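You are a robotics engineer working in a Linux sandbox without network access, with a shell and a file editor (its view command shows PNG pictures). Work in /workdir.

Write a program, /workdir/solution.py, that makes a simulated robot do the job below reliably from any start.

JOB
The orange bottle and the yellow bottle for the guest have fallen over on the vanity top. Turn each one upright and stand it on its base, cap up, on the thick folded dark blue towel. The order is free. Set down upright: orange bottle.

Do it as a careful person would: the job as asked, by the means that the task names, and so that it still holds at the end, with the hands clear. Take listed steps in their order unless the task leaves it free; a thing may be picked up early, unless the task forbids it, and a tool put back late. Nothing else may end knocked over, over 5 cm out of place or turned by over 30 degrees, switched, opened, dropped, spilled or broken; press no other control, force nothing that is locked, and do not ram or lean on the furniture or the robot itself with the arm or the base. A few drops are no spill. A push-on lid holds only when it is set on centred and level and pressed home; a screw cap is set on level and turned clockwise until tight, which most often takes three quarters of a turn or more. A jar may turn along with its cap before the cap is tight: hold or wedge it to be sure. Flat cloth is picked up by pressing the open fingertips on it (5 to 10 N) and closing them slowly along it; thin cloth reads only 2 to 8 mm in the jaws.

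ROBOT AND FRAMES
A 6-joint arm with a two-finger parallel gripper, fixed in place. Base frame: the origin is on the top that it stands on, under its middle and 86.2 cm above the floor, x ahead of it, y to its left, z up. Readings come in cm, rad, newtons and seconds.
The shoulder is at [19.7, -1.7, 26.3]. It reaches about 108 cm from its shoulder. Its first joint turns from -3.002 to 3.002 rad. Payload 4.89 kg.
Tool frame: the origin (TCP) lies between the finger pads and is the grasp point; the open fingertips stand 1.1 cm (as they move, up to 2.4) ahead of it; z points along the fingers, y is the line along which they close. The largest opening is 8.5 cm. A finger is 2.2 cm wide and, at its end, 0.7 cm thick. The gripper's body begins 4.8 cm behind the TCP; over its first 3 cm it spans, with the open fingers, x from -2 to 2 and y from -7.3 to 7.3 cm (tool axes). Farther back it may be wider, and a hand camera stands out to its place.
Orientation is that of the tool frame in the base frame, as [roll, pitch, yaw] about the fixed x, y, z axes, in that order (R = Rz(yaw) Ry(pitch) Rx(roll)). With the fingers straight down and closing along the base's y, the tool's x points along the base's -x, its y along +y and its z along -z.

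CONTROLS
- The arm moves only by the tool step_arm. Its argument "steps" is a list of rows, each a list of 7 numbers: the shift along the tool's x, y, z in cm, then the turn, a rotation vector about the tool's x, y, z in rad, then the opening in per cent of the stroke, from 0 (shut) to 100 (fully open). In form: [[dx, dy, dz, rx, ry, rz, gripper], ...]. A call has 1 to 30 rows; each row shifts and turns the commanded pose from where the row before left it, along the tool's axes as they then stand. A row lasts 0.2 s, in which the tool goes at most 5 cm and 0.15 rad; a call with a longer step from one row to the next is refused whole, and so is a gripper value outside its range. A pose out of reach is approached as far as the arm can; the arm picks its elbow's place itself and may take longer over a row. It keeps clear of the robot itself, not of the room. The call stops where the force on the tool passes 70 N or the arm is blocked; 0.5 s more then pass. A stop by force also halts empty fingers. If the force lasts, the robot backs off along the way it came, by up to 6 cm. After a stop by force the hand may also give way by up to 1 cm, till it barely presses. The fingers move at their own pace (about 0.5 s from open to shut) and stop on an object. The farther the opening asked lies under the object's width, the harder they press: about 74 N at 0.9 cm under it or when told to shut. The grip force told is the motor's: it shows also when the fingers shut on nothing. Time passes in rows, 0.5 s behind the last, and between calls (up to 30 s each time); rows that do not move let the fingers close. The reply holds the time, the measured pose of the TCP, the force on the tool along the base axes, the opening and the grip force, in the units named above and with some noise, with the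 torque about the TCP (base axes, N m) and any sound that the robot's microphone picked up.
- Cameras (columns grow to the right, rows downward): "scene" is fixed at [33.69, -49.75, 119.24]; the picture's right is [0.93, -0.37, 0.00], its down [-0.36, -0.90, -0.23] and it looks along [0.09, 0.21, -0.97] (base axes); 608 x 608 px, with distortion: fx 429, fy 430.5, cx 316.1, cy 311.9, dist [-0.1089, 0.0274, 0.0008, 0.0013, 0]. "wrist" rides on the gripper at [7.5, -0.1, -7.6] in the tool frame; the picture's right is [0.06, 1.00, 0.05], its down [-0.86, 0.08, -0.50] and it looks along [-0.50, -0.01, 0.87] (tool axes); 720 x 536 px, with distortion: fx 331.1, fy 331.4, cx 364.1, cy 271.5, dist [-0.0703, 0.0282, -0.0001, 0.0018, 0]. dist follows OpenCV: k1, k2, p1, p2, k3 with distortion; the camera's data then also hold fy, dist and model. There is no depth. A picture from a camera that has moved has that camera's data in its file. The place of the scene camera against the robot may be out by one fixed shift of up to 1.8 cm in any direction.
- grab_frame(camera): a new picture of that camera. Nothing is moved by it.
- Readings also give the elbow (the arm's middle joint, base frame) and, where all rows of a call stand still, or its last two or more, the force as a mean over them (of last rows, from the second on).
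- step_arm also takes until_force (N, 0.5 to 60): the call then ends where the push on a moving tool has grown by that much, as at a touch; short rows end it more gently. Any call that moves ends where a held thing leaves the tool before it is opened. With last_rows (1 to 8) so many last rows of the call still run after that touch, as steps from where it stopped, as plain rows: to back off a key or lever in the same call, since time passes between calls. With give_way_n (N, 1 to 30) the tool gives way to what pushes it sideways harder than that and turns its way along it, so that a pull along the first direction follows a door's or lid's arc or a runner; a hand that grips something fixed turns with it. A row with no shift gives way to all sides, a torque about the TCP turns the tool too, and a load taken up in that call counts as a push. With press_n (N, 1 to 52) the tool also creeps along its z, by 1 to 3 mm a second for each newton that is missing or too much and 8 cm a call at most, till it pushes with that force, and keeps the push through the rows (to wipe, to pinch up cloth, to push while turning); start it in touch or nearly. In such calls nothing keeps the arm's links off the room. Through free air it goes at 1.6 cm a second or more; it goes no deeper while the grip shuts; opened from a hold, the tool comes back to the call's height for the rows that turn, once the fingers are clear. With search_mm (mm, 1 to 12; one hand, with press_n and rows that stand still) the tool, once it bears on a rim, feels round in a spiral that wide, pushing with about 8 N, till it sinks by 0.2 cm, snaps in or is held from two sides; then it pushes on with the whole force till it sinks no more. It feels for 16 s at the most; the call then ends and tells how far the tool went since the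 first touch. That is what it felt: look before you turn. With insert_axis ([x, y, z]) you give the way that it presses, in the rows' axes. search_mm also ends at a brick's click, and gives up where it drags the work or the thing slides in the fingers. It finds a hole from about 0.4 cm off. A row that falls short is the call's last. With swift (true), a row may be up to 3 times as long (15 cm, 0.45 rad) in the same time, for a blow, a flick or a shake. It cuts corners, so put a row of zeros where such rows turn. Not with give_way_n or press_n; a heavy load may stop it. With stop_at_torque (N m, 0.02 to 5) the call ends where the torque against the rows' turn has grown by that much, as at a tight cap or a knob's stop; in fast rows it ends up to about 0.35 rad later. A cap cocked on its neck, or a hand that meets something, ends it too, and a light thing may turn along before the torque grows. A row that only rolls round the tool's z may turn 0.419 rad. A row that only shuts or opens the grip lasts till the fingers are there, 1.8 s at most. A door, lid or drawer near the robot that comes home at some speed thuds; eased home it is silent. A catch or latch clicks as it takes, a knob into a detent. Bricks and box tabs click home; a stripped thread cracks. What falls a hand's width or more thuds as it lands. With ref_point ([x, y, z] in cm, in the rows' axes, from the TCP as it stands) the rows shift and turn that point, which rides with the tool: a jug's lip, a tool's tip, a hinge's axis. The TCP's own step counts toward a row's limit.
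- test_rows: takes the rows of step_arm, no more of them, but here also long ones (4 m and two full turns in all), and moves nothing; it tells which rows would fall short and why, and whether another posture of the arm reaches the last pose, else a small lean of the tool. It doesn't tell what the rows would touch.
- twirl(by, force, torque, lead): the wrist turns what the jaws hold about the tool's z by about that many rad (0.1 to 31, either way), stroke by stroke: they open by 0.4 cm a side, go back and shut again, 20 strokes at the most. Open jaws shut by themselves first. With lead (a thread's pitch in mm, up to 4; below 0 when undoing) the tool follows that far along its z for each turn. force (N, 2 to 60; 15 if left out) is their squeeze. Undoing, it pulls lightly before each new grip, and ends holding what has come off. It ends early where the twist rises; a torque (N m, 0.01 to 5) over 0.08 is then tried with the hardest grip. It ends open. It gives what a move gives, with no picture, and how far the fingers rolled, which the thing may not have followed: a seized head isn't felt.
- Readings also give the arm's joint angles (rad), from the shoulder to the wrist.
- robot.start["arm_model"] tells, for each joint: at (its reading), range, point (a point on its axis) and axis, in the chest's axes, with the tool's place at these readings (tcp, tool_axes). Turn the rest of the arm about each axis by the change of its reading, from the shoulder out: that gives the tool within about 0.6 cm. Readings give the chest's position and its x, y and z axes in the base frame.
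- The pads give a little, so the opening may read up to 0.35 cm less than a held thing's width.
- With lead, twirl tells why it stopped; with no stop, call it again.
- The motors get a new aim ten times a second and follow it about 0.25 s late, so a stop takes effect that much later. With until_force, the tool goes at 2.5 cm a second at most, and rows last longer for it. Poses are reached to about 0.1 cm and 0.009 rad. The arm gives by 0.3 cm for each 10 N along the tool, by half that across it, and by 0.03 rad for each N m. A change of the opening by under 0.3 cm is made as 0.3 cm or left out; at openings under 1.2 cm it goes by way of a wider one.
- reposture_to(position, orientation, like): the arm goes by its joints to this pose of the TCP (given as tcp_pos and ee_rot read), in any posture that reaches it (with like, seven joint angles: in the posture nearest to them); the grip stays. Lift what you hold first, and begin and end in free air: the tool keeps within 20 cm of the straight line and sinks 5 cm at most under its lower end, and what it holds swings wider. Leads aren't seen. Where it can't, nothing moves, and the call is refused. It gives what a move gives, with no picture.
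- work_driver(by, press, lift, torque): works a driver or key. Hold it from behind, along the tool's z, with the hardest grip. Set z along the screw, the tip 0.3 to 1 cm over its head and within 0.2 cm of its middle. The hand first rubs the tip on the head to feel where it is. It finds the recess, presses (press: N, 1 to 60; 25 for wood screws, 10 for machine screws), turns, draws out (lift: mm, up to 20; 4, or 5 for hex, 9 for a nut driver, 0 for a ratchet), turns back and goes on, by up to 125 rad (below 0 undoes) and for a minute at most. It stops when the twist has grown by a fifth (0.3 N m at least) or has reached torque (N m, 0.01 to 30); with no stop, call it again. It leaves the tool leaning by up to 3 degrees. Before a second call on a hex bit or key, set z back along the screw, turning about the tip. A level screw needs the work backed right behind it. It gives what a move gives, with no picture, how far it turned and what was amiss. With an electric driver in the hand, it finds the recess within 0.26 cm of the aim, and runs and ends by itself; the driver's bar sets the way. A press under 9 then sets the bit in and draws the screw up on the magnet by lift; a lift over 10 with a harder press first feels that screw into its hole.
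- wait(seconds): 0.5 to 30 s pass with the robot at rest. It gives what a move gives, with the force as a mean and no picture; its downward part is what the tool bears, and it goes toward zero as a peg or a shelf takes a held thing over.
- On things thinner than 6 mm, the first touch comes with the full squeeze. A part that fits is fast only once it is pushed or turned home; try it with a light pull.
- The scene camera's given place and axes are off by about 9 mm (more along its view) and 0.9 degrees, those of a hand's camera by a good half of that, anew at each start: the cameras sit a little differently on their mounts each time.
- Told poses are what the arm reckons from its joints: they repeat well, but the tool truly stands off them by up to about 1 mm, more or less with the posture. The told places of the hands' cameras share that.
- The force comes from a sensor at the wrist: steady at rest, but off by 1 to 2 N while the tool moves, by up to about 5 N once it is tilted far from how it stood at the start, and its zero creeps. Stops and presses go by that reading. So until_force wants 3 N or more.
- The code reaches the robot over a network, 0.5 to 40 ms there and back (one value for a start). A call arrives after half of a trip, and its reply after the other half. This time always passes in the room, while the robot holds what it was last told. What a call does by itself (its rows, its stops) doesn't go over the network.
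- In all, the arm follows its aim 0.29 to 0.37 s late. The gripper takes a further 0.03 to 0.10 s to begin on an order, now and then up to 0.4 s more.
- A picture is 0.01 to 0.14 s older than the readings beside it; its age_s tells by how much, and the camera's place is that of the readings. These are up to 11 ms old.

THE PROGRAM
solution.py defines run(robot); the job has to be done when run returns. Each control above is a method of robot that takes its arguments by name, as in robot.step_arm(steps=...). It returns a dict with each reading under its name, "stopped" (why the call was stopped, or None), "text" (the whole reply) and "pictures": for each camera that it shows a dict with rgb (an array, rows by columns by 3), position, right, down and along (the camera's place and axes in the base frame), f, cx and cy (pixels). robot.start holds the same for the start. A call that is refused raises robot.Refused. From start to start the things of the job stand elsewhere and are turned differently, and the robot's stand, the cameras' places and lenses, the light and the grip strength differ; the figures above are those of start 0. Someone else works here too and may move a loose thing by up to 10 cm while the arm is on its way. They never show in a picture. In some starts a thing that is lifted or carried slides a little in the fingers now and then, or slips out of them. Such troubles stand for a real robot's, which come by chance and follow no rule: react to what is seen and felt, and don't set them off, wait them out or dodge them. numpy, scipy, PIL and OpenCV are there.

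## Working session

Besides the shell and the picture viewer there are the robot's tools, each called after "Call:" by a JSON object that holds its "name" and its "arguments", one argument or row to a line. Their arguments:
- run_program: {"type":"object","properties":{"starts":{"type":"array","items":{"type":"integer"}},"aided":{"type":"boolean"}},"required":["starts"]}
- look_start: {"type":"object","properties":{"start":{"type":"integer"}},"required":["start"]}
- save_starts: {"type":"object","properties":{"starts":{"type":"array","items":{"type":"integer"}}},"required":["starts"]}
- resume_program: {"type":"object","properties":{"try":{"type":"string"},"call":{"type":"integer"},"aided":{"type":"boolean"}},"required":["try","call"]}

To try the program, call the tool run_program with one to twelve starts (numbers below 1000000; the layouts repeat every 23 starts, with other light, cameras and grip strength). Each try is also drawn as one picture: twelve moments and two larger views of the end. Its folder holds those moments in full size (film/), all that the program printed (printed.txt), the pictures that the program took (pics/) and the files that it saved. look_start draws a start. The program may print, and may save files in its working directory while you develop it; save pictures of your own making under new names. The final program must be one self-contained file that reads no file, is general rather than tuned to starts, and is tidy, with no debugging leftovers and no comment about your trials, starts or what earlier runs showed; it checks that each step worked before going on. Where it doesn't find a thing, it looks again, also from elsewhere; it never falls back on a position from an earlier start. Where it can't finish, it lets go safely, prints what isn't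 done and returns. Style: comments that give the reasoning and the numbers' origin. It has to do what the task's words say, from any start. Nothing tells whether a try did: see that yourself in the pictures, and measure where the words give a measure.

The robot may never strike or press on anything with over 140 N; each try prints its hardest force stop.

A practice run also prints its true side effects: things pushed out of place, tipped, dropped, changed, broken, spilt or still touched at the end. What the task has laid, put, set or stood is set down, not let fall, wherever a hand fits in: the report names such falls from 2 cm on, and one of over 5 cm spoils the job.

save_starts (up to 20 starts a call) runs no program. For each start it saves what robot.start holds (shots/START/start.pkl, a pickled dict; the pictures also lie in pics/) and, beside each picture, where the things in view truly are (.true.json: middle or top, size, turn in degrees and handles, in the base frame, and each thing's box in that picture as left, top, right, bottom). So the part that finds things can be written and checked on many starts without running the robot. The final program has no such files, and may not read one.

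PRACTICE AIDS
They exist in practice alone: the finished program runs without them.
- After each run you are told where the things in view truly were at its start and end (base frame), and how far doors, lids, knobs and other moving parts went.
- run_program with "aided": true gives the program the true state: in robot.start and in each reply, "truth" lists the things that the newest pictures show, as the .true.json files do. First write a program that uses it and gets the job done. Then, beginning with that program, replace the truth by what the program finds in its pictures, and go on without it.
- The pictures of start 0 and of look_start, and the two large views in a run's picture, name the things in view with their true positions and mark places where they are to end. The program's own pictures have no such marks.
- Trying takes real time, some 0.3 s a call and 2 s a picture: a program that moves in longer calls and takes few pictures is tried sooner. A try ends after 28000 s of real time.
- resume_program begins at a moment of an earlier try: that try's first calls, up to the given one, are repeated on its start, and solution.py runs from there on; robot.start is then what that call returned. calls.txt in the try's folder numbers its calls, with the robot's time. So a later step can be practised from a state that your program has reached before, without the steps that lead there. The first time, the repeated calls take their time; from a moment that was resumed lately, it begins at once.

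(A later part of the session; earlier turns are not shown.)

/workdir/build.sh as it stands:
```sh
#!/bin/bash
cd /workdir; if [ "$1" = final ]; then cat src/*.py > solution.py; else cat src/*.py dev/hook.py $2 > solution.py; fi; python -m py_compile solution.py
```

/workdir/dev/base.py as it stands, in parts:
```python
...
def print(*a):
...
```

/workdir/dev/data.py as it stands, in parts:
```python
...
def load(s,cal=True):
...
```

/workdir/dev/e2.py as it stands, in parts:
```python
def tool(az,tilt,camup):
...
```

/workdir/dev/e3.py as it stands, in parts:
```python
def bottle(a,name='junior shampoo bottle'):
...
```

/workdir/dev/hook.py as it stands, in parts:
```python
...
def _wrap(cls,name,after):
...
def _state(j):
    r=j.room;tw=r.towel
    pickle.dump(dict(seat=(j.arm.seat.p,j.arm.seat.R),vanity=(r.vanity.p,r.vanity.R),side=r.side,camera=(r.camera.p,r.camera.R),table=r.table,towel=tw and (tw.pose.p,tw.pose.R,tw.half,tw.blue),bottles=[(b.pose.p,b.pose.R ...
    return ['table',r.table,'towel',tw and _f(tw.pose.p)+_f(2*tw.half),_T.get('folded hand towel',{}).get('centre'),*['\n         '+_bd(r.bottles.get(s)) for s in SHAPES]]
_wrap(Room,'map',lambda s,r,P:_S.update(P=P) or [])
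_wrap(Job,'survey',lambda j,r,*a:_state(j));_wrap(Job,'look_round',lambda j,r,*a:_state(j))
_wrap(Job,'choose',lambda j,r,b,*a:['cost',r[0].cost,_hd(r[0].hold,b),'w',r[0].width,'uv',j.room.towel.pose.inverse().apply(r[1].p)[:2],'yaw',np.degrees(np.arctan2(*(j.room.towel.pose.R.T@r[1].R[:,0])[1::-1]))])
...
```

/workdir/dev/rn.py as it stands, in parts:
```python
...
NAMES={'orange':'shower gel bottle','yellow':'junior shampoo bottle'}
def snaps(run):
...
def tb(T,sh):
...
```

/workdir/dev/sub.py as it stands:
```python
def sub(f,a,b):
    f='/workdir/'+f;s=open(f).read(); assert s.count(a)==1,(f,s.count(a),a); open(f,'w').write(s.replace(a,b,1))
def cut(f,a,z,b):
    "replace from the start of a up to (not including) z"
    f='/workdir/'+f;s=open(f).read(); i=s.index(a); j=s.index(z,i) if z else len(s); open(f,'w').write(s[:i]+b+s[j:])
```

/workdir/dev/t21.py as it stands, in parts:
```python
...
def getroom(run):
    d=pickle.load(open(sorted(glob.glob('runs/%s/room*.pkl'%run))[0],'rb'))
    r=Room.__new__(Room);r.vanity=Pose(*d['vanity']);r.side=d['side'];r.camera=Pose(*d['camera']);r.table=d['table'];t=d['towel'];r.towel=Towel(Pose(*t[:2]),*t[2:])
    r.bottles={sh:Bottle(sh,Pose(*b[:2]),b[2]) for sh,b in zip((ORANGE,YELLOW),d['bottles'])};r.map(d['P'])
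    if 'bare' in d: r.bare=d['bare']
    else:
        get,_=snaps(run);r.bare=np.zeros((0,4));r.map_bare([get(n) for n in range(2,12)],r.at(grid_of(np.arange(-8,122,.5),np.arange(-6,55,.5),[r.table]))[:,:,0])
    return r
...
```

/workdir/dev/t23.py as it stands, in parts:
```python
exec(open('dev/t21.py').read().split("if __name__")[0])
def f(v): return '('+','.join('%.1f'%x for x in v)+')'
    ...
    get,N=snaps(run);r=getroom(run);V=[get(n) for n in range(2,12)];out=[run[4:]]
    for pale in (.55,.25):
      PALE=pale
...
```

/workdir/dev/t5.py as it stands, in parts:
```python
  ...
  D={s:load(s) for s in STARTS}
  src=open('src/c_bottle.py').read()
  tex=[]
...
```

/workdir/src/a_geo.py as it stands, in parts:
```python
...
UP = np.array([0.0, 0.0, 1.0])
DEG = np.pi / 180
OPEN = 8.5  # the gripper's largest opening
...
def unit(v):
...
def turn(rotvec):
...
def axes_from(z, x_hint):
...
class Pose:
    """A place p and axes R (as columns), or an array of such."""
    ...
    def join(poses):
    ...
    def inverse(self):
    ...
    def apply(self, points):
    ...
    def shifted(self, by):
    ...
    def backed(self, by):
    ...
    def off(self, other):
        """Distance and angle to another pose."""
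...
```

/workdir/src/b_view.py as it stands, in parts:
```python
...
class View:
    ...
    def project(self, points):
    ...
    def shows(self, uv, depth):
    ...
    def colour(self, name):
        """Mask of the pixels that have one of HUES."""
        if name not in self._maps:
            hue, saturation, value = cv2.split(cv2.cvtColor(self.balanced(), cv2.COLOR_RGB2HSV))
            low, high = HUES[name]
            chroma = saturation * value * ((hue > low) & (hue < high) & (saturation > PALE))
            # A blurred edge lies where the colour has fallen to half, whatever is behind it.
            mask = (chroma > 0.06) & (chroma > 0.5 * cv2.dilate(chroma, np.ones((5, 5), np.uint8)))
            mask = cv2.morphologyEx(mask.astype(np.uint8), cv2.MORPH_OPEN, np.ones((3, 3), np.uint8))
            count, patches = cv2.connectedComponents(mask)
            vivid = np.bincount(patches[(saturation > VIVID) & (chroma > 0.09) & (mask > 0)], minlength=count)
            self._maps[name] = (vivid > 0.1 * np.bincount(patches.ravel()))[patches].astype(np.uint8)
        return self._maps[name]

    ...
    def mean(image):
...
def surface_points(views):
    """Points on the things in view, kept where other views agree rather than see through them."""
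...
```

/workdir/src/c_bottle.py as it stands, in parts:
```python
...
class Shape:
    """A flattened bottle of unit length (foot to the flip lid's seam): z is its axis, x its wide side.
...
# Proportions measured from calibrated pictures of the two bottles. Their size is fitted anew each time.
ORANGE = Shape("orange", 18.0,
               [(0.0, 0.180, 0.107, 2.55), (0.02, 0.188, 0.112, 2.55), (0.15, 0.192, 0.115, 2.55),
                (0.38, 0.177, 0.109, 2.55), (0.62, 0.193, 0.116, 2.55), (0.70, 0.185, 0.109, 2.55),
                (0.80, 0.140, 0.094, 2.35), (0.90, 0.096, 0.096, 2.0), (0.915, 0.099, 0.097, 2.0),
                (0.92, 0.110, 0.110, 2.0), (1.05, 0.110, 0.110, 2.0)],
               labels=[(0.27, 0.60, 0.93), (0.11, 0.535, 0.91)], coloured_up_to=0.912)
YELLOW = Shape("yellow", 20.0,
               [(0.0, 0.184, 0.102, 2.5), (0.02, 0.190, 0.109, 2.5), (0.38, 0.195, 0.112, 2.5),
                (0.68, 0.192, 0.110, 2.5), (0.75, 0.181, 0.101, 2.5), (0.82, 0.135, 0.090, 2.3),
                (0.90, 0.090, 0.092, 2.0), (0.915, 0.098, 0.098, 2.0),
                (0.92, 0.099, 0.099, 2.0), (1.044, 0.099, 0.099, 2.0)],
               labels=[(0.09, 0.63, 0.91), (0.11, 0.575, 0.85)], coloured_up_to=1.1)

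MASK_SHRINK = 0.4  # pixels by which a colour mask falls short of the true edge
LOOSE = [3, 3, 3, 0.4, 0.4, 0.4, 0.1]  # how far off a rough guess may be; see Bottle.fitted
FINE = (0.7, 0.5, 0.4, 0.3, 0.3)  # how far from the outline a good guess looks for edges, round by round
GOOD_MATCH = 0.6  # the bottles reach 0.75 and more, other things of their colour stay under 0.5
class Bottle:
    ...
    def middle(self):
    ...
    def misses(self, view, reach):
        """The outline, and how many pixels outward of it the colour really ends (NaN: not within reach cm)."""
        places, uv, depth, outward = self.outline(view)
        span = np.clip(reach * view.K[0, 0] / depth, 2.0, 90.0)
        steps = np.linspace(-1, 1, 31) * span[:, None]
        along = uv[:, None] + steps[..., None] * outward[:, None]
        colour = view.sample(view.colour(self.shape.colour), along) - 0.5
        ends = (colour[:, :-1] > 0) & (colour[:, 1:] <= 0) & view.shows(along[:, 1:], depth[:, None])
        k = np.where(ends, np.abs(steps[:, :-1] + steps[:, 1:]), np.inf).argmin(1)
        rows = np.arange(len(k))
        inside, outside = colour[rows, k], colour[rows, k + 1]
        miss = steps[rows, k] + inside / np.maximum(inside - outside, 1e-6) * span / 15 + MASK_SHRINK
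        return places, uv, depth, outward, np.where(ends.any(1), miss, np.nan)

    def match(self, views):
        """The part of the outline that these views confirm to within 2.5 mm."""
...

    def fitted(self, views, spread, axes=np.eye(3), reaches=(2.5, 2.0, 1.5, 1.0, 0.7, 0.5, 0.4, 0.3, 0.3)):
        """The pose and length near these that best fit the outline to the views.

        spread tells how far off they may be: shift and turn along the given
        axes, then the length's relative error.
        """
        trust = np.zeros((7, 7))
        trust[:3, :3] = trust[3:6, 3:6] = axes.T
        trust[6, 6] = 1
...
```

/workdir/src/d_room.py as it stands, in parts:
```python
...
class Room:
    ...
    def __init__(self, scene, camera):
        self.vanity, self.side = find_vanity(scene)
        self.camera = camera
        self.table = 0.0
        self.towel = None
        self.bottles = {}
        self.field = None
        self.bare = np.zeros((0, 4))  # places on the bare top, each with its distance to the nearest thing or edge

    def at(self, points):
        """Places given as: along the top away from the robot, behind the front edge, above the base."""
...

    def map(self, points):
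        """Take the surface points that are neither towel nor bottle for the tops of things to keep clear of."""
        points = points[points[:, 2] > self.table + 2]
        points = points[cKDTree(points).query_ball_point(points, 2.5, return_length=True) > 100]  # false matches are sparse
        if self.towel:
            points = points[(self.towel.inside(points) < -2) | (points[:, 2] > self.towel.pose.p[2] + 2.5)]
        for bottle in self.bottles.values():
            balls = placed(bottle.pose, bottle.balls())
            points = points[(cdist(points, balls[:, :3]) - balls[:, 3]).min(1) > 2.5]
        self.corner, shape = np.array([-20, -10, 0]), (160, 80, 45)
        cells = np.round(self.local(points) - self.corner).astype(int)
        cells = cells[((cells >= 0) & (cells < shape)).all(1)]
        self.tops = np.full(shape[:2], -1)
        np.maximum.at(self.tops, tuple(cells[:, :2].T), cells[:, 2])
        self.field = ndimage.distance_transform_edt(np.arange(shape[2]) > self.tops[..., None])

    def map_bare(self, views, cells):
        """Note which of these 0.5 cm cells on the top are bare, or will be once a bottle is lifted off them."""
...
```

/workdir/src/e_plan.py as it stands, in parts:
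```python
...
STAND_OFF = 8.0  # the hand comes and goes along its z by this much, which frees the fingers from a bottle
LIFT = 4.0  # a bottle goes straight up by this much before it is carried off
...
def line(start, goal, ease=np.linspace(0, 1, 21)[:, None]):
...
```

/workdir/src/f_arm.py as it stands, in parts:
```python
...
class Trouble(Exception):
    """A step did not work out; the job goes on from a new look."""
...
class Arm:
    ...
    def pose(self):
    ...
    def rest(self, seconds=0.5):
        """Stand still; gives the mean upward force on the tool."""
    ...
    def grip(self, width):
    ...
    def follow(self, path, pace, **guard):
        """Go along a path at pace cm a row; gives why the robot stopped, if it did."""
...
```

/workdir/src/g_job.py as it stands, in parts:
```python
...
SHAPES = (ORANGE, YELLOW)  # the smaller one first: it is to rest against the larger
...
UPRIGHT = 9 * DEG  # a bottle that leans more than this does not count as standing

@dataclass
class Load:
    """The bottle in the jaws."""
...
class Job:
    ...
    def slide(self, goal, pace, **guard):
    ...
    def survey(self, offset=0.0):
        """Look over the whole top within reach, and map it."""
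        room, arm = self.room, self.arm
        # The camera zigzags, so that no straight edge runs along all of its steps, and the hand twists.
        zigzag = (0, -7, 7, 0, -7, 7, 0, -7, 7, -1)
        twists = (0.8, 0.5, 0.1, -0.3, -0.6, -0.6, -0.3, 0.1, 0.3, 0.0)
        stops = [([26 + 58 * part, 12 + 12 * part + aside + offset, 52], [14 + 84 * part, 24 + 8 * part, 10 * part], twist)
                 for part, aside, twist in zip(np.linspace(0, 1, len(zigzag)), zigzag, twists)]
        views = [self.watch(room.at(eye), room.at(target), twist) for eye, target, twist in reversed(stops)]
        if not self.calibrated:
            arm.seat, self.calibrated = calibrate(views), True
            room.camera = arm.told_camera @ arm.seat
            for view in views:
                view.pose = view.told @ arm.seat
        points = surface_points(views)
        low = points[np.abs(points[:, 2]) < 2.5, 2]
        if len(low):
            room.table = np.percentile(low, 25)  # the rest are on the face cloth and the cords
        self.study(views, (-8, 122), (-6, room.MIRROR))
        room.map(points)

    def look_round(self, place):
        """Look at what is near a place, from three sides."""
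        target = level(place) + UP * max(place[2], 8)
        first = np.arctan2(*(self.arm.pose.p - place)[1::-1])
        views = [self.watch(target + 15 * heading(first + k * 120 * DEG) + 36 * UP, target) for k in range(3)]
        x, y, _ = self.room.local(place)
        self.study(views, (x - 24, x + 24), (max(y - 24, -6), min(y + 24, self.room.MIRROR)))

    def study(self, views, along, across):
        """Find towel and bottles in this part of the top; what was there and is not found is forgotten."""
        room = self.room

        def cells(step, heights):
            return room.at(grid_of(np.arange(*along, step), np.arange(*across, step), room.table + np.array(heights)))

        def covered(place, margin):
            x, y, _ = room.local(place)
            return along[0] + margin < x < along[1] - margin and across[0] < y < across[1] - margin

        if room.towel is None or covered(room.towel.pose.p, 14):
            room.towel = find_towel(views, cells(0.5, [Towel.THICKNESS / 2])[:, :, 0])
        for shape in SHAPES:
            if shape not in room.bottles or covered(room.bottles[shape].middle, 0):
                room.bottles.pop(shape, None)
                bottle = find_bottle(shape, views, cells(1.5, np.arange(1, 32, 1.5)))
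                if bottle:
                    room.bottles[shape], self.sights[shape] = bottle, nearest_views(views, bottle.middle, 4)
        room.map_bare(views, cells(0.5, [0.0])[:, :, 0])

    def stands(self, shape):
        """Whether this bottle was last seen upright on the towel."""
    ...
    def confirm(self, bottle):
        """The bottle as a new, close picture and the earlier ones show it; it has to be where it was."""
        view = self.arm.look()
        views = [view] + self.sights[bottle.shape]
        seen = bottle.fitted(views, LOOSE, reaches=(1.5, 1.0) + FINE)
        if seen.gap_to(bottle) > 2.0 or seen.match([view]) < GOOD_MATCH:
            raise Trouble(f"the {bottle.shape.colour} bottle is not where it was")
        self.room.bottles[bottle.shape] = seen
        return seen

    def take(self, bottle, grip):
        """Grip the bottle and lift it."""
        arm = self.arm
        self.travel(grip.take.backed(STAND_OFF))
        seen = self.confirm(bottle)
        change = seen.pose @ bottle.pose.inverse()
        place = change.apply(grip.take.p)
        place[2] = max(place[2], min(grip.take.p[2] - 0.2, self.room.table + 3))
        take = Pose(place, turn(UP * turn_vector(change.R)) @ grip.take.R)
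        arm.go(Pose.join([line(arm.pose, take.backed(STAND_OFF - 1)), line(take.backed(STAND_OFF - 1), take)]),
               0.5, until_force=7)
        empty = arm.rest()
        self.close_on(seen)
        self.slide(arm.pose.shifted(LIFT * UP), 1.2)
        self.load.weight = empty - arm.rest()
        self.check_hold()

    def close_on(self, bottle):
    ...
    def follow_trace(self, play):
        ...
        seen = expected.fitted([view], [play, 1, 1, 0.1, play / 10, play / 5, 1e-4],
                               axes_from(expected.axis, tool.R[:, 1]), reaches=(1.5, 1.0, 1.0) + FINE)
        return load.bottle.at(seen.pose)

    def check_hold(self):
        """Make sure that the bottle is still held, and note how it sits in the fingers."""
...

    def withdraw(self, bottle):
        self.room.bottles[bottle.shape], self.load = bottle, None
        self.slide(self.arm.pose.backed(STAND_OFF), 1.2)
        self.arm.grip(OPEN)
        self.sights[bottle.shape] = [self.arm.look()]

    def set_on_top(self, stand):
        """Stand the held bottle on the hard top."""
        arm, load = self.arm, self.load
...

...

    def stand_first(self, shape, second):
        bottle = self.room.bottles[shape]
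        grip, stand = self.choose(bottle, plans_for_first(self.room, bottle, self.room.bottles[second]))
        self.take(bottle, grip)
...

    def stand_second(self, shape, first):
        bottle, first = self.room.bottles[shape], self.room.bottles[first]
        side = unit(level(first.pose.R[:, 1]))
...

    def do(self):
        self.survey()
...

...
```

View /workdir/tmp/a.png

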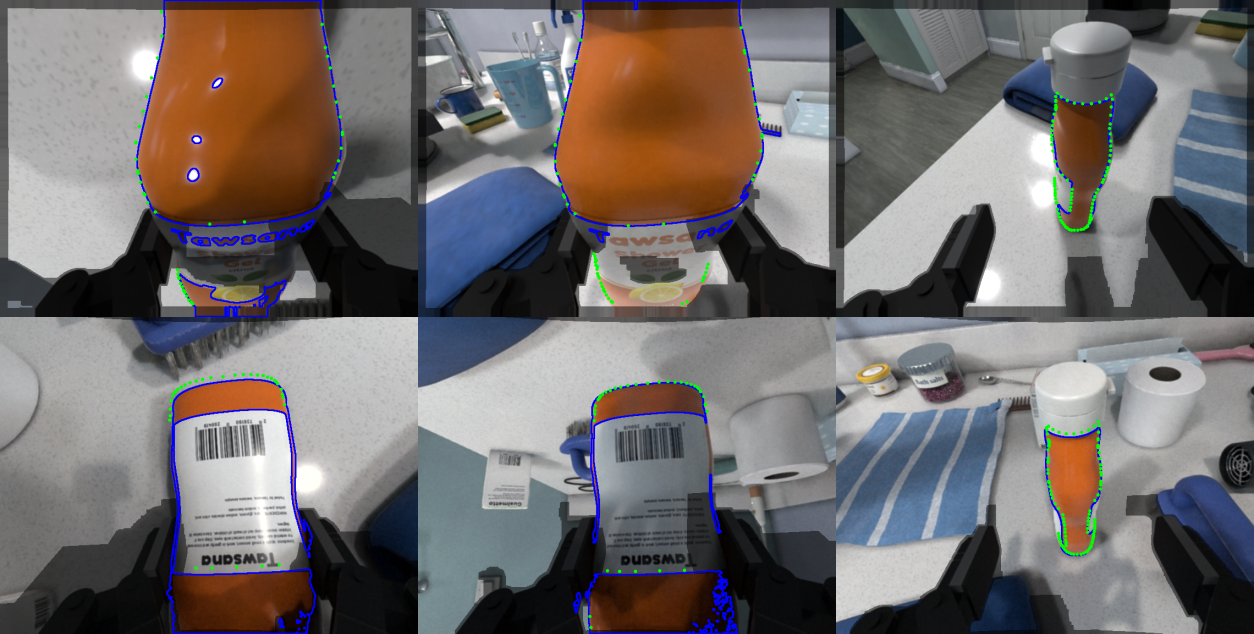

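```bash
cd /workdir && cat > dev/t24.py <<'E'
exec(open('dev/rn.py').read())
from collections import defaultdict
for sh in (YELLOW,ORANGE):
  A=defaultdict(list)
  for run in ('028_start1','028_start6','028_start14','028_start17','010_start15','029_start8','010_start8','010_start9'):
    get,N=snaps(run)
    for n in range(2,N):
        v=get(n);t=tb(v.T,sh)
        if t is None or v.size[0]==v.size[1] or not v.shows(*v.project(t.middle[None]))[0] or np.linalg.norm(v.pose.p-t.middle)>45: continue
        if n==2: print(np.array(v.T[NAMES[sh.colour]]['size'])/t.length,end=' ')
        fits=[t.at(t.pose@Pose(np.zeros(3),turn(UP*a))).fitted([v],[.05,.05,.05,.003,.003,.005,1e-5],reaches=(.5,.4,.3)) for a in(0,np.pi)]
        b=max(fits,key=lambda b:b.match([v]))
        P,uv,d,o,m=b.misses(v,.5);L=b.pose.inverse().apply(P)/b.length;mm=m*d/v.K[0,0]/b.length
        W=unit(o@v.pose.R.T[:2])@b.pose.R
        isb=cKDTree(sh.borders[:,0]).query(L)[0]<1e-6
        for p,e,w,ib in zip(L,mm,W,isb):
            if ib: k=('cap',) if p[2]>.85 else ('lab',int(np.sign(p[1])),'top' if abs(p[0])<.155 and p[2]>.5 and abs(w[2])>.5 else 'side')
            elif p[2]<.005: k=('foot',)
            elif p[2]>1.04: k=('top',)
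            else:
                a,bb,_=sh.section(p[2]);k=('c','x' if abs(p[0])/a>.9 else 'y' if abs(p[1])/bb>.9 else 'd',round(p[2]*10)/10)
            A[k].append(e)
  print('\n',sh.colour)
  print('; '.join('%s %+.0f (%d,%.0f%%)'%(' '.join(map(str,k)),1000*np.nanmedian(e),len(e),100*np.isfinite(e).mean()) for k,e in sorted(A.items(),key=lambda x:str(x[0])) if len(e)>15))
E
python dev/t24.py
```

```text
[0.39 0.23 1.  ] [0.39 0.23 1.  ] [0.39 0.23 1.  ] [0.39 0.23 1.  ] 
 yellow
c d 0.0 +2 (134,58%); c d 0.1 -9 (50,52%); c d 0.6 +3 (47,100%); c d 0.7 +5 (163,100%); c d 0.8 +2 (126,98%); c d 0.9 +6 (120,100%); c d 1.0 +5 (71,100%); c x 0.0 +5 (86,86%); c x 0.1 +5 (34,74%); c x 0.2 +3 (27,70%); c x 0.3 +1 (24,67%); c x 0.4 -2 (25,84%); c x 0.5 -2 (23,100%); c x 0.6 -3 (25,100%); c x 0.7 +4 (61,100%); c x 0.8 +4 (55,100%); c y 0.0 +7 (102,39%); c y 0.1 -0 (35,54%); c y 0.6 +1 (48,94%); c y 0.7 +4 (124,100%); c y 0.8 +3 (128,100%); c y 0.9 +4 (141,99%); c y 1.0 +7 (77,91%); foot +3 (114,80%); lab -1 side +3 (362,89%); lab -1 top +4 (67,97%); lab 1 side +4 (395,87%); top +3 (588,100%)

 orange
c d 0.0 +3 (96,71%); c d 0.1 +2 (49,45%); c d 0.6 -0 (50,74%); c d 0.7 +5 (60,73%); c d 0.8 +1 (30,87%); c x 0.0 +2 (145,98%); c x 0.1 +1 (120,93%); c x 0.2 +2 (104,67%); c x 0.3 +3 (49,39%); c x 0.4 +2 (34,53%); c x 0.5 +3 (40,68%); c x 0.6 +1 (184,75%); c x 0.7 +0 (200,92%); c x 0.8 -2 (179,100%); c x 0.9 -1 (119,98%); c y 0.0 +3 (28,68%); c y 0.1 -2 (30,83%); c y 0.2 +2 (34,44%); c y 0.6 +1 (65,89%); c y 0.7 +3 (92,98%); c y 0.8 +4 (132,98%); c y 0.9 +5 (41,90%); cap +3 (283,75%); foot -1 (503,95%); lab -1 side +18 (122,50%); lab -1 top -1 (123,84%); lab 1 side +6 (96,73%); lab 1 top -1 (56,95%)
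```

```bash
cd /workdir && python - <<'E'
exec(open('/workdir/dev/sub.py').read())
cut('src/c_bottle.py','ORANGE = Shape','LOOSE =','''ORANGE = Shape("orange", 18.0,
               [(0.0, 0.180, 0.107, 2.55), (0.02, 0.188, 0.112, 2.55), (0.15, 0.192, 0.115, 2.55),
                (0.38, 0.178, 0.109, 2.55), (0.62, 0.193, 0.116, 2.55), (0.70, 0.185, 0.111, 2.55),
                (0.80, 0.137, 0.096, 2.35), (0.90, 0.096, 0.097, 2.0), (0.915, 0.098, 0.098, 2.0),
                (0.92, 0.110, 0.110, 2.0), (1.05, 0.110, 0.110, 2.0)],
               labels=[(0.27, 0.60, 0.91), (0.11, 0.537, 0.86)], coloured_up_to=0.913)
YELLOW = Shape("yellow", 20.0,
               [(0.0, 0.186, 0.105, 2.5), (0.02, 0.192, 0.110, 2.5), (0.38, 0.194, 0.113, 2.5),
                (0.68, 0.193, 0.112, 2.5), (0.75, 0.183, 0.103, 2.5), (0.82, 0.137, 0.091, 2.3),
                (0.90, 0.093, 0.094, 2.0), (0.915, 0.101, 0.101, 2.0),
                (0.92, 0.103, 0.103, 2.0), (1.046, 0.103, 0.103, 2.0)],
               labels=[(0.09, 0.63, 0.90), (0.11, 0.573, 0.845)], coloured_up_to=1.1)

''')
sub('src/c_bottle.py',' * span / 15 + MASK_SHRINK',' * span / 15')
sub('src/b_view.py','(chroma > 0.06) &','(chroma > 0.045) &')
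sub('dev/t23.py','for pale in (.55,.25):','for pale in (.25,):')
E
python dev/t24.py | tr ';' '\n' | grep "lab\|top\|foot\|cap" | tr '\n' ';'; echo; python dev/t23.py 029_start{1,6,8,14} 028_start17 010_start15
```

```text
 foot -0 (171,80%); lab -1 side +1 (399,88%); lab -1 top -1 (66,97%); lab 1 side +1 (371,89%); top -0 (588,100%); cap +1 (292,72%); foot -1 (503,95%); lab -1 side +2 (129,80%); lab -1 top -1 (102,96%); lab 1 side +1 (110,75%); lab 1 top -1 (74,88%);
start1 e(-0.2,-0.1,0.1) ax(-0.0,-0.6) dL-0.2 m0.91 > e(-0.2,-0.0,0.1) ax(-0.7,-0.5) dL-0.2 m0.88 | e(-0.1,-0.1,0.2) ax(-0.4,-0.4) dL0.0 m0.91
start6 e(-0.1,0.0,0.0) ax(0.6,-0.9) dL-0.3 m0.93 > e(-0.1,0.0,0.1) ax(0.4,-0.3) dL-0.3 m0.86 | e(-0.1,-0.1,0.2) ax(-0.4,-0.4) dL-0.1 m0.93
start8 e(-0.2,-0.1,0.1) ax(0.3,0.5) dL-0.2 m0.96 > e(-0.2,-0.1,0.1) ax(0.0,-0.1) dL-0.2 m0.95 | e(-0.2,-0.2,0.1) ax(0.4,0.3) dL-0.1 m0.87
start14 e(-0.2,-0.1,0.0) ax(-0.2,-1.8) dL-0.2 m0.94 > e(-0.2,-0.0,0.1) ax(-0.1,-0.5) dL-0.2 m0.89 | e(-0.1,-0.1,0.2) ax(-0.8,-0.6) dL-0.0 m0.94
start17 e(-0.1,-0.1,0.0) ax(-0.2,0.1) dL-0.3 m0.91 > e(-0.1,-0.0,0.0) ax(-0.2,0.0) dL-0.3 m0.91 | e(-0.0,-0.0,0.1) ax(-0.3,0.1) dL-0.0 m0.92
start15 e(0.0,0.1,0.1) ax(0.2,1.3) dL-0.3 m0.97 > e(0.0,0.0,0.1) ax(0.2,0.5) dL-0.3 m0.82 | e(0.1,0.1,0.3) ax(-0.3,-0.4) dL-0.2 m0.82
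```

```bash
cd /workdir; python - <<'E'
exec(open('/workdir/dev/sub.py').read())
sub('src/d_room.py','''    def map(self, points):
        """Take the surface points that are neither towel nor bottle for the tops of things to keep clear of."""
        points = points[points[:, 2] > self.table + 2]
        points = points[cKDTree(points).query_ball_point(points, 2.5, return_length=True) > 100]  # false matches are sparse
        if self.towel:''','''    def take_in(self, points):
        """Part a survey's surface points into the top and what stands on it."""
        low = points[np.abs(points[:, 2]) < 2.5, 2]
        if len(low):
            self.table = np.percentile(low, 25)  # the rest are on the face cloth and the cords
        points = points[points[:, 2] > self.table + 2]
        self.points = points[cKDTree(points).query_ball_point(points, 2.5, return_length=True) > 100]  # not stray matches

    def map(self):
        """Take the surface points that are neither towel nor bottle for the tops of things to keep clear of."""
        points = self.points
        if self.towel:''')
sub('src/d_room.py','''        self.corner, shape =''','''        self.points = points
        self.corner, shape =''')
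sub('src/d_room.py','''        self.field = None
        self.bare''','''        self.points = np.zeros((0, 3))
        self.field = None  # for each 1 cm cell, the distance to the nearest thing
        self.bare''')
cut('src/g_job.py','        points = surface_points(views)','    def look_round','''        room.take_in(surface_points(views))
        self.study(views, (-8, 122), (-6, room.MIRROR))

''')
sub('src/g_job.py','''        room.map_bare(views''','''        room.map()
        room.map_bare(views''')
sub('src/g_job.py','''        seen = bottle.fitted(views, LOOSE, reaches=(1.5, 1.0) + FINE)
''','''        seen = bottle.fitted(views, NEAR)
''')
sub('src/c_bottle.py','''FINE = (0.7''','''NEAR = [1, 1, 0.5, 0.1, 0.1, 0.2, 0.01]  # and one from a moment ago
FINE = (0.7''')
sub('src/c_bottle.py','reaches=(2.5, 2.0, 1.5, 1.0, 0.7, 0.5, 0.4, 0.3, 0.3)):','reaches=(1.5, 1.0, 1.0) + FINE):')
sub('src/g_job.py','''                               axes_from(expected.axis, tool.R[:, 1]), reaches=(1.5, 1.0, 1.0) + FINE)''','''                               axes_from(expected.axis, tool.R[:, 1]))''')
cut('src/g_job.py','    def withdraw(','    def set_on_top','''    def withdraw(self, bottle):
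        """Draw the open hand away from a bottle, and see that it stays as it is."""
        self.room.bottles[bottle.shape], self.sights[bottle.shape], self.load = bottle, [], None
        self.slide(self.arm.pose.backed(STAND_OFF), 1.2)
        self.arm.grip(OPEN)
        self.confirm(bottle)

''')
sub('src/g_job.py','''        self.room.bottles[bottle.shape] = seen
        return seen''','''        self.room.bottles[bottle.shape], self.sights[bottle.shape] = seen, views
        return seen''')
sub('src/g_job.py','''        self.slide(arm.pose.shifted(LIFT * UP), 1.2)
        self.load.weight = empty - arm.rest()
        self.check_hold()
''','''        gripped, hold = arm.pose, self.load.hold
        self.slide(gripped.shifted(LIFT * UP), 1.2)
        self.load.weight = empty - arm.rest()
        self.check_hold()
        distance, angle = hold.off(self.load.hold)
        if distance > 1.2 or angle > 8 * DEG:  # such a hold would not last the way
            arm.follow(line(arm.pose, gripped), 0.15, until_force=self.load.weight)
            self.load = None
            raise Trouble(f"the {bottle.shape.colour} bottle slid in the fingers and was put back")
''')
cut('src/g_job.py','    def do(self)',None,'''    # Deciding what to do next

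    def next_move(self):
        """The move that the bottles call for as they were last seen, and the bottle to be moved."""
        bottles = self.room.bottles
        placed = [shape for shape in SHAPES if self.stands(shape)]
        for shape in SHAPES:
            if shape not in placed and bottles[shape].lean > UPRIGHT:
                return self.stand_on_top, shape
        if not placed:
            return self.stand_first, SHAPES[0]
        return self.stand_second, other(placed[0])

    def recover(self, shape):
        """Get the hand free, and look for the bottle that it was after."""
        arm, room = self.arm, self.room
        place = arm.pose.p if self.load else room.bottles[shape].middle
        self.load = None
        arm.grip(OPEN)
        arm.follow(line(arm.pose, arm.pose.backed(STAND_OFF)), 1.2, until_force=10)
        room.bottles.pop(shape, None)
        self.look_round(place)

    def do(self):
        room = self.room
        self.survey()
        for _ in range(8):
            if room.towel is None or len(room.bottles) < 2 or all(map(self.stands, SHAPES)):
                return
            move, shape = self.next_move()
            try:
                move(shape)
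            except Trouble:
                if self.load and self.arm.width > 2:
                    return
                self.recover(shape)


def run(robot):
    Job(robot).do()
''')
sub('src/g_job.py','def stand_first(self, shape, second):','def stand_first(self, shape):')
sub('src/g_job.py','self.room.bottles[second]))','self.room.bottles[other(shape)]))')
sub('src/g_job.py','def stand_second(self, shape, first):','def stand_second(self, shape):')
sub('src/g_job.py','self.room.bottles[shape], self.room.bottles[first]','self.room.bottles[shape], self.room.bottles[other(shape)]')
sub('src/g_job.py','''@dataclass
class Load''','''def other(shape):
    return YELLOW if shape is ORANGE else ORANGE


@dataclass
class Load''')
sub('dev/hook.py',"_wrap(Room,'map',lambda s,r,P:_S.update(P=P) or [])\n","")
sub('dev/hook.py',"P=_S.get('P'))","points=r.points)")
sub('dev/t21.py',";r.map(d['P'])","\n    if 'P' in d: r.take_in(d['P'])\n    else: r.points=d['points']\n    r.map()")
sub('dev/t21.py',"d['bottles'])}","d['bottles']) if b}")
E
./build.sh dev
```

```text
(no output)
```

Call:
{"name": "run_program", "arguments": {
  "starts": [8,14,3,9],
  "aided": true
}}

```text
start 8: the program ran to its end; ended at 190 s after 121 calls; force stops 0; side effects: none; picture: runs/030_start8/film.png
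truly, at the start (base frame, cm): shower gel bottle middle [54.1, 23.2, 1.8], turned -101.0 degrees; folded hand towel middle [45.7, 4.9, 1.8]; junior shampoo bottle middle [89.7, 30.2, 17.6], turned -175.0 degrees; box of gauze pads middle [82.0, -1.7, 4.6], turned 65.0 degrees
truly, at the end (base frame, cm): shower gel bottle middle [51.9, 27.7, 8.5], turned 101.0 degrees; folded hand towel middle [45.8, 4.8, 1.8]; junior shampoo bottle middle [89.7, 30.2, 17.6], turned -175.0 degrees; shower gel bottle flip lid middle [51.9, 27.7, 18.1], turned to -0.0 degrees (shut 0.0, open 150.0); box of bandages middle [53.7, 38.7, 4.6], turned 87.0 degrees; right mirror door middle [55.6, 52.1, 64.2], turned to 0.0 degrees (shut 0.0, open 105.0); face cloth middle [32.2, 32.1, -0.3], its own corners [[45.1, 46.9, 0.8], [17.5, 45.6, -0.2], [19.3, 17.2, -0.4], [47.4, 19.5, -0.2]], 100% lying open; wide-tooth comb middle [50.6, 48.0, -0.2], turned -170.0 degrees; bath salts lid middle [27.7, 53.9, 7.3], turned -166.0 degrees; toilet roll middle [70.3, 40.8, 4.0], turned -100.0 degrees; left mirror door middle [17.8, 48.6, 64.2], turned to 0.0 degrees (shut 0.0, open 105.0); junior shampoo bottle flip lid middle [89.6, 30.2, 28.3], turned to -0.0 degrees (shut 0.0, open 150.0); scrubbing brush middle [71.7, 18.1, 3.5], turned -76.0 degrees; bath salts jar middle [27.7, 53.9, 3.6], turned -166.0 degrees
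truly, parts that move: junior shampoo bottle flip lid turns from 0 (shut) to 150 (open) degrees: -0 at the start, -0 to -0 on the way, -0 at the end; hair dryer switch slides from 0 (shut) to 18 (open) mm: -0 at the start, -0 to -0 on the way, -0 at the end; right mirror door turns from 0 (shut) to 105 (open) degrees: 0 at the start, 0 to 0 on the way, 0 at the end; shower gel bottle flip lid turns from 0 (shut) to 150 (open) degrees: 0 at the start, 0 to 0.1 on the way, -0 at the end; left mirror door turns from 0 (shut) to 105 (open) degrees: 0 at the start, 0 to 0 on the way, 0 at the end

start 14: the program ran to its end; ended at 223 s after 155 calls; force stops 0; side effects: none; picture: runs/030_start14/film.png
truly, at the start (base frame, cm): shower gel bottle middle [59.3, 16.6, 1.2], turned 92.0 degrees; folded hand towel middle [40.1, 6.5, 1.6]; junior shampoo bottle middle [102.0, 37.9, 17.7], turned -175.0 degrees
truly, at the end (base frame, cm): shower gel bottle middle [29.8, 13.7, 3.1], turned -134.0 degrees; folded hand towel middle [39.7, 6.8, 1.1]; junior shampoo bottle middle [40.4, 11.0, 12.1], turned 80.0 degrees; junior shampoo bottle flip lid middle [40.2, 10.3, 22.8], turned to -0.0 degrees (shut 0.0, open 150.0)
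truly, parts that move: junior shampoo bottle flip lid turns from 0 (shut) to 150 (open) degrees: -0 at the start, -0 to -0 on the way, -0 at the end; right mirror door turns from 0 (shut) to 105 (open) degrees: 0 at the start, 0 to 0 on the way, 0 at the end; shower gel bottle flip lid turns from 0 (shut) to 150 (open) degrees: 0 at the start, 0 to 0 on the way, -0 at the end; top left vanity drawer slides from 0 (shut) to 647 (open) mm: 0 at the start, 0 to 0 on the way, 0 at the end; top right vanity drawer slides from 0 (shut) to 647 (open) mm: 0 at the start, 0 to 0 on the way, 0 at the end; hair dryer switch slides from 0 (shut) to 19 (open) mm: -0 at the start, -0 to -0 on the way, -0 at the end; toothbrush button slides from 0 (shut) to 2 (open) mm: -0 at the start, -0 to -0 on the way, -0 at the end; spray bottle trigger turns from 0 (shut) to 20 (open) degrees: -0 at the start, -0 to -0 on the way, -0 at the end

start 3: the program ran to its end; ended at 228 s after 152 calls; force stops 0; side effects: none; picture: runs/030_start3/film.png
truly, at the start (base frame, cm): shower gel bottle middle [69.9, 11.8, 2.3], turned 101.0 degrees; folded hand towel middle [36.6, 4.9, 2.5]; junior shampoo bottle middle [105.6, 33.8, 19.1], turned -177.0 degrees; face cloth middle [46.1, 38.2, 0.3], its own corners [[60.0, 54.0, 0.9], [30.9, 52.3, 0.4], [32.7, 22.8, 0.3], [61.9, 25.3, 0.4]], 100% lying open; measuring jug middle [20.5, 33.2, 7.5], turned -8.0 degrees; bath salts lid middle [37.9, 62.8, 8.3], turned 151.0 degrees; left mirror door middle [31.8, 55.4, 67.3], turned to 0.0 degrees (shut 0.0, open 105.0); bath salts jar middle [37.9, 62.8, 4.4], turned 151.0 degrees; spray bottle middle [14.1, 54.7, 14.0], turned 73.0 degrees; teaspoon middle [56.1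, 60.6, 0.7], turned -144.0 degrees; lid middle [25.7, 64.0, 5.0], turned -21.0 degrees
truly, at the end (base frame, cm): shower gel bottle middle [37.3, 1.6, 12.5], turned 19.0 degrees; folded hand towel middle [36.6, 4.8, 2.1]; junior shampoo bottle middle [35.9, 8.1, 13.5], turned 109.0 degrees; junior shampoo bottle flip lid middle [36.0, 8.1, 24.9], turned to -0.0 degrees (shut 0.0, open 150.0); shower gel bottle flip lid middle [36.7, 2.0, 22.7], turned to -0.0 degrees (shut 0.0, open 150.0); measuring jug middle [20.5, 33.2, 7.5], turned -8.0 degrees; face cloth middle [46.1, 38.2, 0.3], its own corners [[60.0, 54.0, 0.9], [30.9, 52.3, 0.4], [32.7, 22.8, 0.3], [61.9, 25.3, 0.4]], 100% lying open; sponge middle [4.4, 24.0, 1.6]; spray bottle trigger middle [13.0, 51.1, 23.3], turned to -0.0 degrees (shut 0.0, open 20.0)
truly, parts that move: left mirror door turns from 0 (shut) to 105 (open) degrees: 0 at the start, 0 to 0 on the way, 0 at the end; junior shampoo bottle flip lid turns from 0 (shut) to 150 (open) degrees: -0 at the start, -0 to -0 on the way, -0 at the end; right mirror door turns from 0 (shut) to 105 (open) degrees: 0 at the start, 0 to 0 on the way, 0 at the end; shower gel bottle flip lid turns from 0 (shut) to 150 (open) degrees: 0 at the start, 0 to 0 on the way, -0 at the end; hair dryer switch slides from 0 (shut) to 19 (open) mm: -0 at the start, -0 to -0 on the way, -0 at the end; toothbrush button slides from 0 (shut) to 2 (open) mm: -0 at the start, -0 to -0 on the way, -0 at the end; spray bottle trigger turns from 0 (shut) to 20 (open) degrees: -0 at the start, -0 to -0 on the way, -0 at the end

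start 9: the program ran to its end; ended at 235 s after 152 calls; force stops 0; side effects: none; picture: runs/030_start9/film.png
truly, at the start (base frame, cm): shower gel bottle middle [65.3, 10.3, 2.7], turned -90.0 degrees; folded hand towel middle [39.7, -1.8, 1.7]; junior shampoo bottle middle [102.9, 21.3, 17.9], turned 177.0 degrees; face cloth middle [44.0, 32.5, -0.5], its own corners [[59.4, 46.4, -0.7], [30.5, 48.2, -0.4], [28.9, 18.6, -0.6], [58.3, 17.8, -0.4]], 100% lying open; bath salts lid middle [43.8, 54.8, 7.5], turned 176.0 degrees; measuring jug middle [18.6, 29.4, 6.7], turned 60.0 degrees; shower gel bottle flip lid middle [55.5, 10.7, 2.7], turned to 0.0 degrees (shut 0.0, open 150.0); bath salts jar middle [43.8, 54.8, 3.6], turned 176.0 degrees; left mirror door middle [31.7, 51.2, 66.7], turned to 0.0 degrees (shut 0.0, open 105.0); teaspoon middle [55.3, 55.1, -0.1], turned -123.0 degrees; lid middle [27.2, 55.4, 4.1], turned 23.0 degrees; wide-tooth comb middle [65.4, 46.3, -0.3], turned 179.0 degrees; body butter jar middle [27.2, 55.4, 1.7], turned 23.0 degrees
truly, at the end (base frame, cm): shower gel bottle middle [36.6, -1.0, 11.3], turned -104.0 degrees; folded hand towel middle [39.7, -1.8, 1.5]; junior shampoo bottle middle [102.9, 21.3, 17.9], turned 177.0 degrees; shower gel bottle flip lid middle [37.2, -0.8, 21.1], turned to -0.0 degrees (shut 0.0, open 150.0); measuring jug middle [18.6, 29.4, 6.7], turned 60.0 degrees
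truly, parts that move: shower gel bottle flip lid turns from 0 (shut) to 150 (open) degrees: 0 at the start, 0 to 0 on the way, -0 at the end; left mirror door turns from 0 (shut) to 105 (open) degrees: 0 at the start, 0 to 0 on the way, 0 at the end; junior shampoo bottle flip lid turns from 0 (shut) to 150 (open) degrees: -0 at the start, -0 to -0 on the way, -0 at the end; cream cleanser flip lid turns from 0 (shut) to 150 (open) degrees: -0 at the start, -0 to -0 on the way, -0 at the end; right mirror door turns from 0 (shut) to 105 (open) degrees: 0 at the start, 0 to 0 on the way, 0 at the end; hair dryer switch slides from 0 (shut) to 19 (open) mm: -0 at the start, -0 to -0 on the way, -0 at the end; top left vanity drawer slides from 0 (shut) to 641 (open) mm: 0 at the start, 0 to 0 on the way, 0 at the end
```

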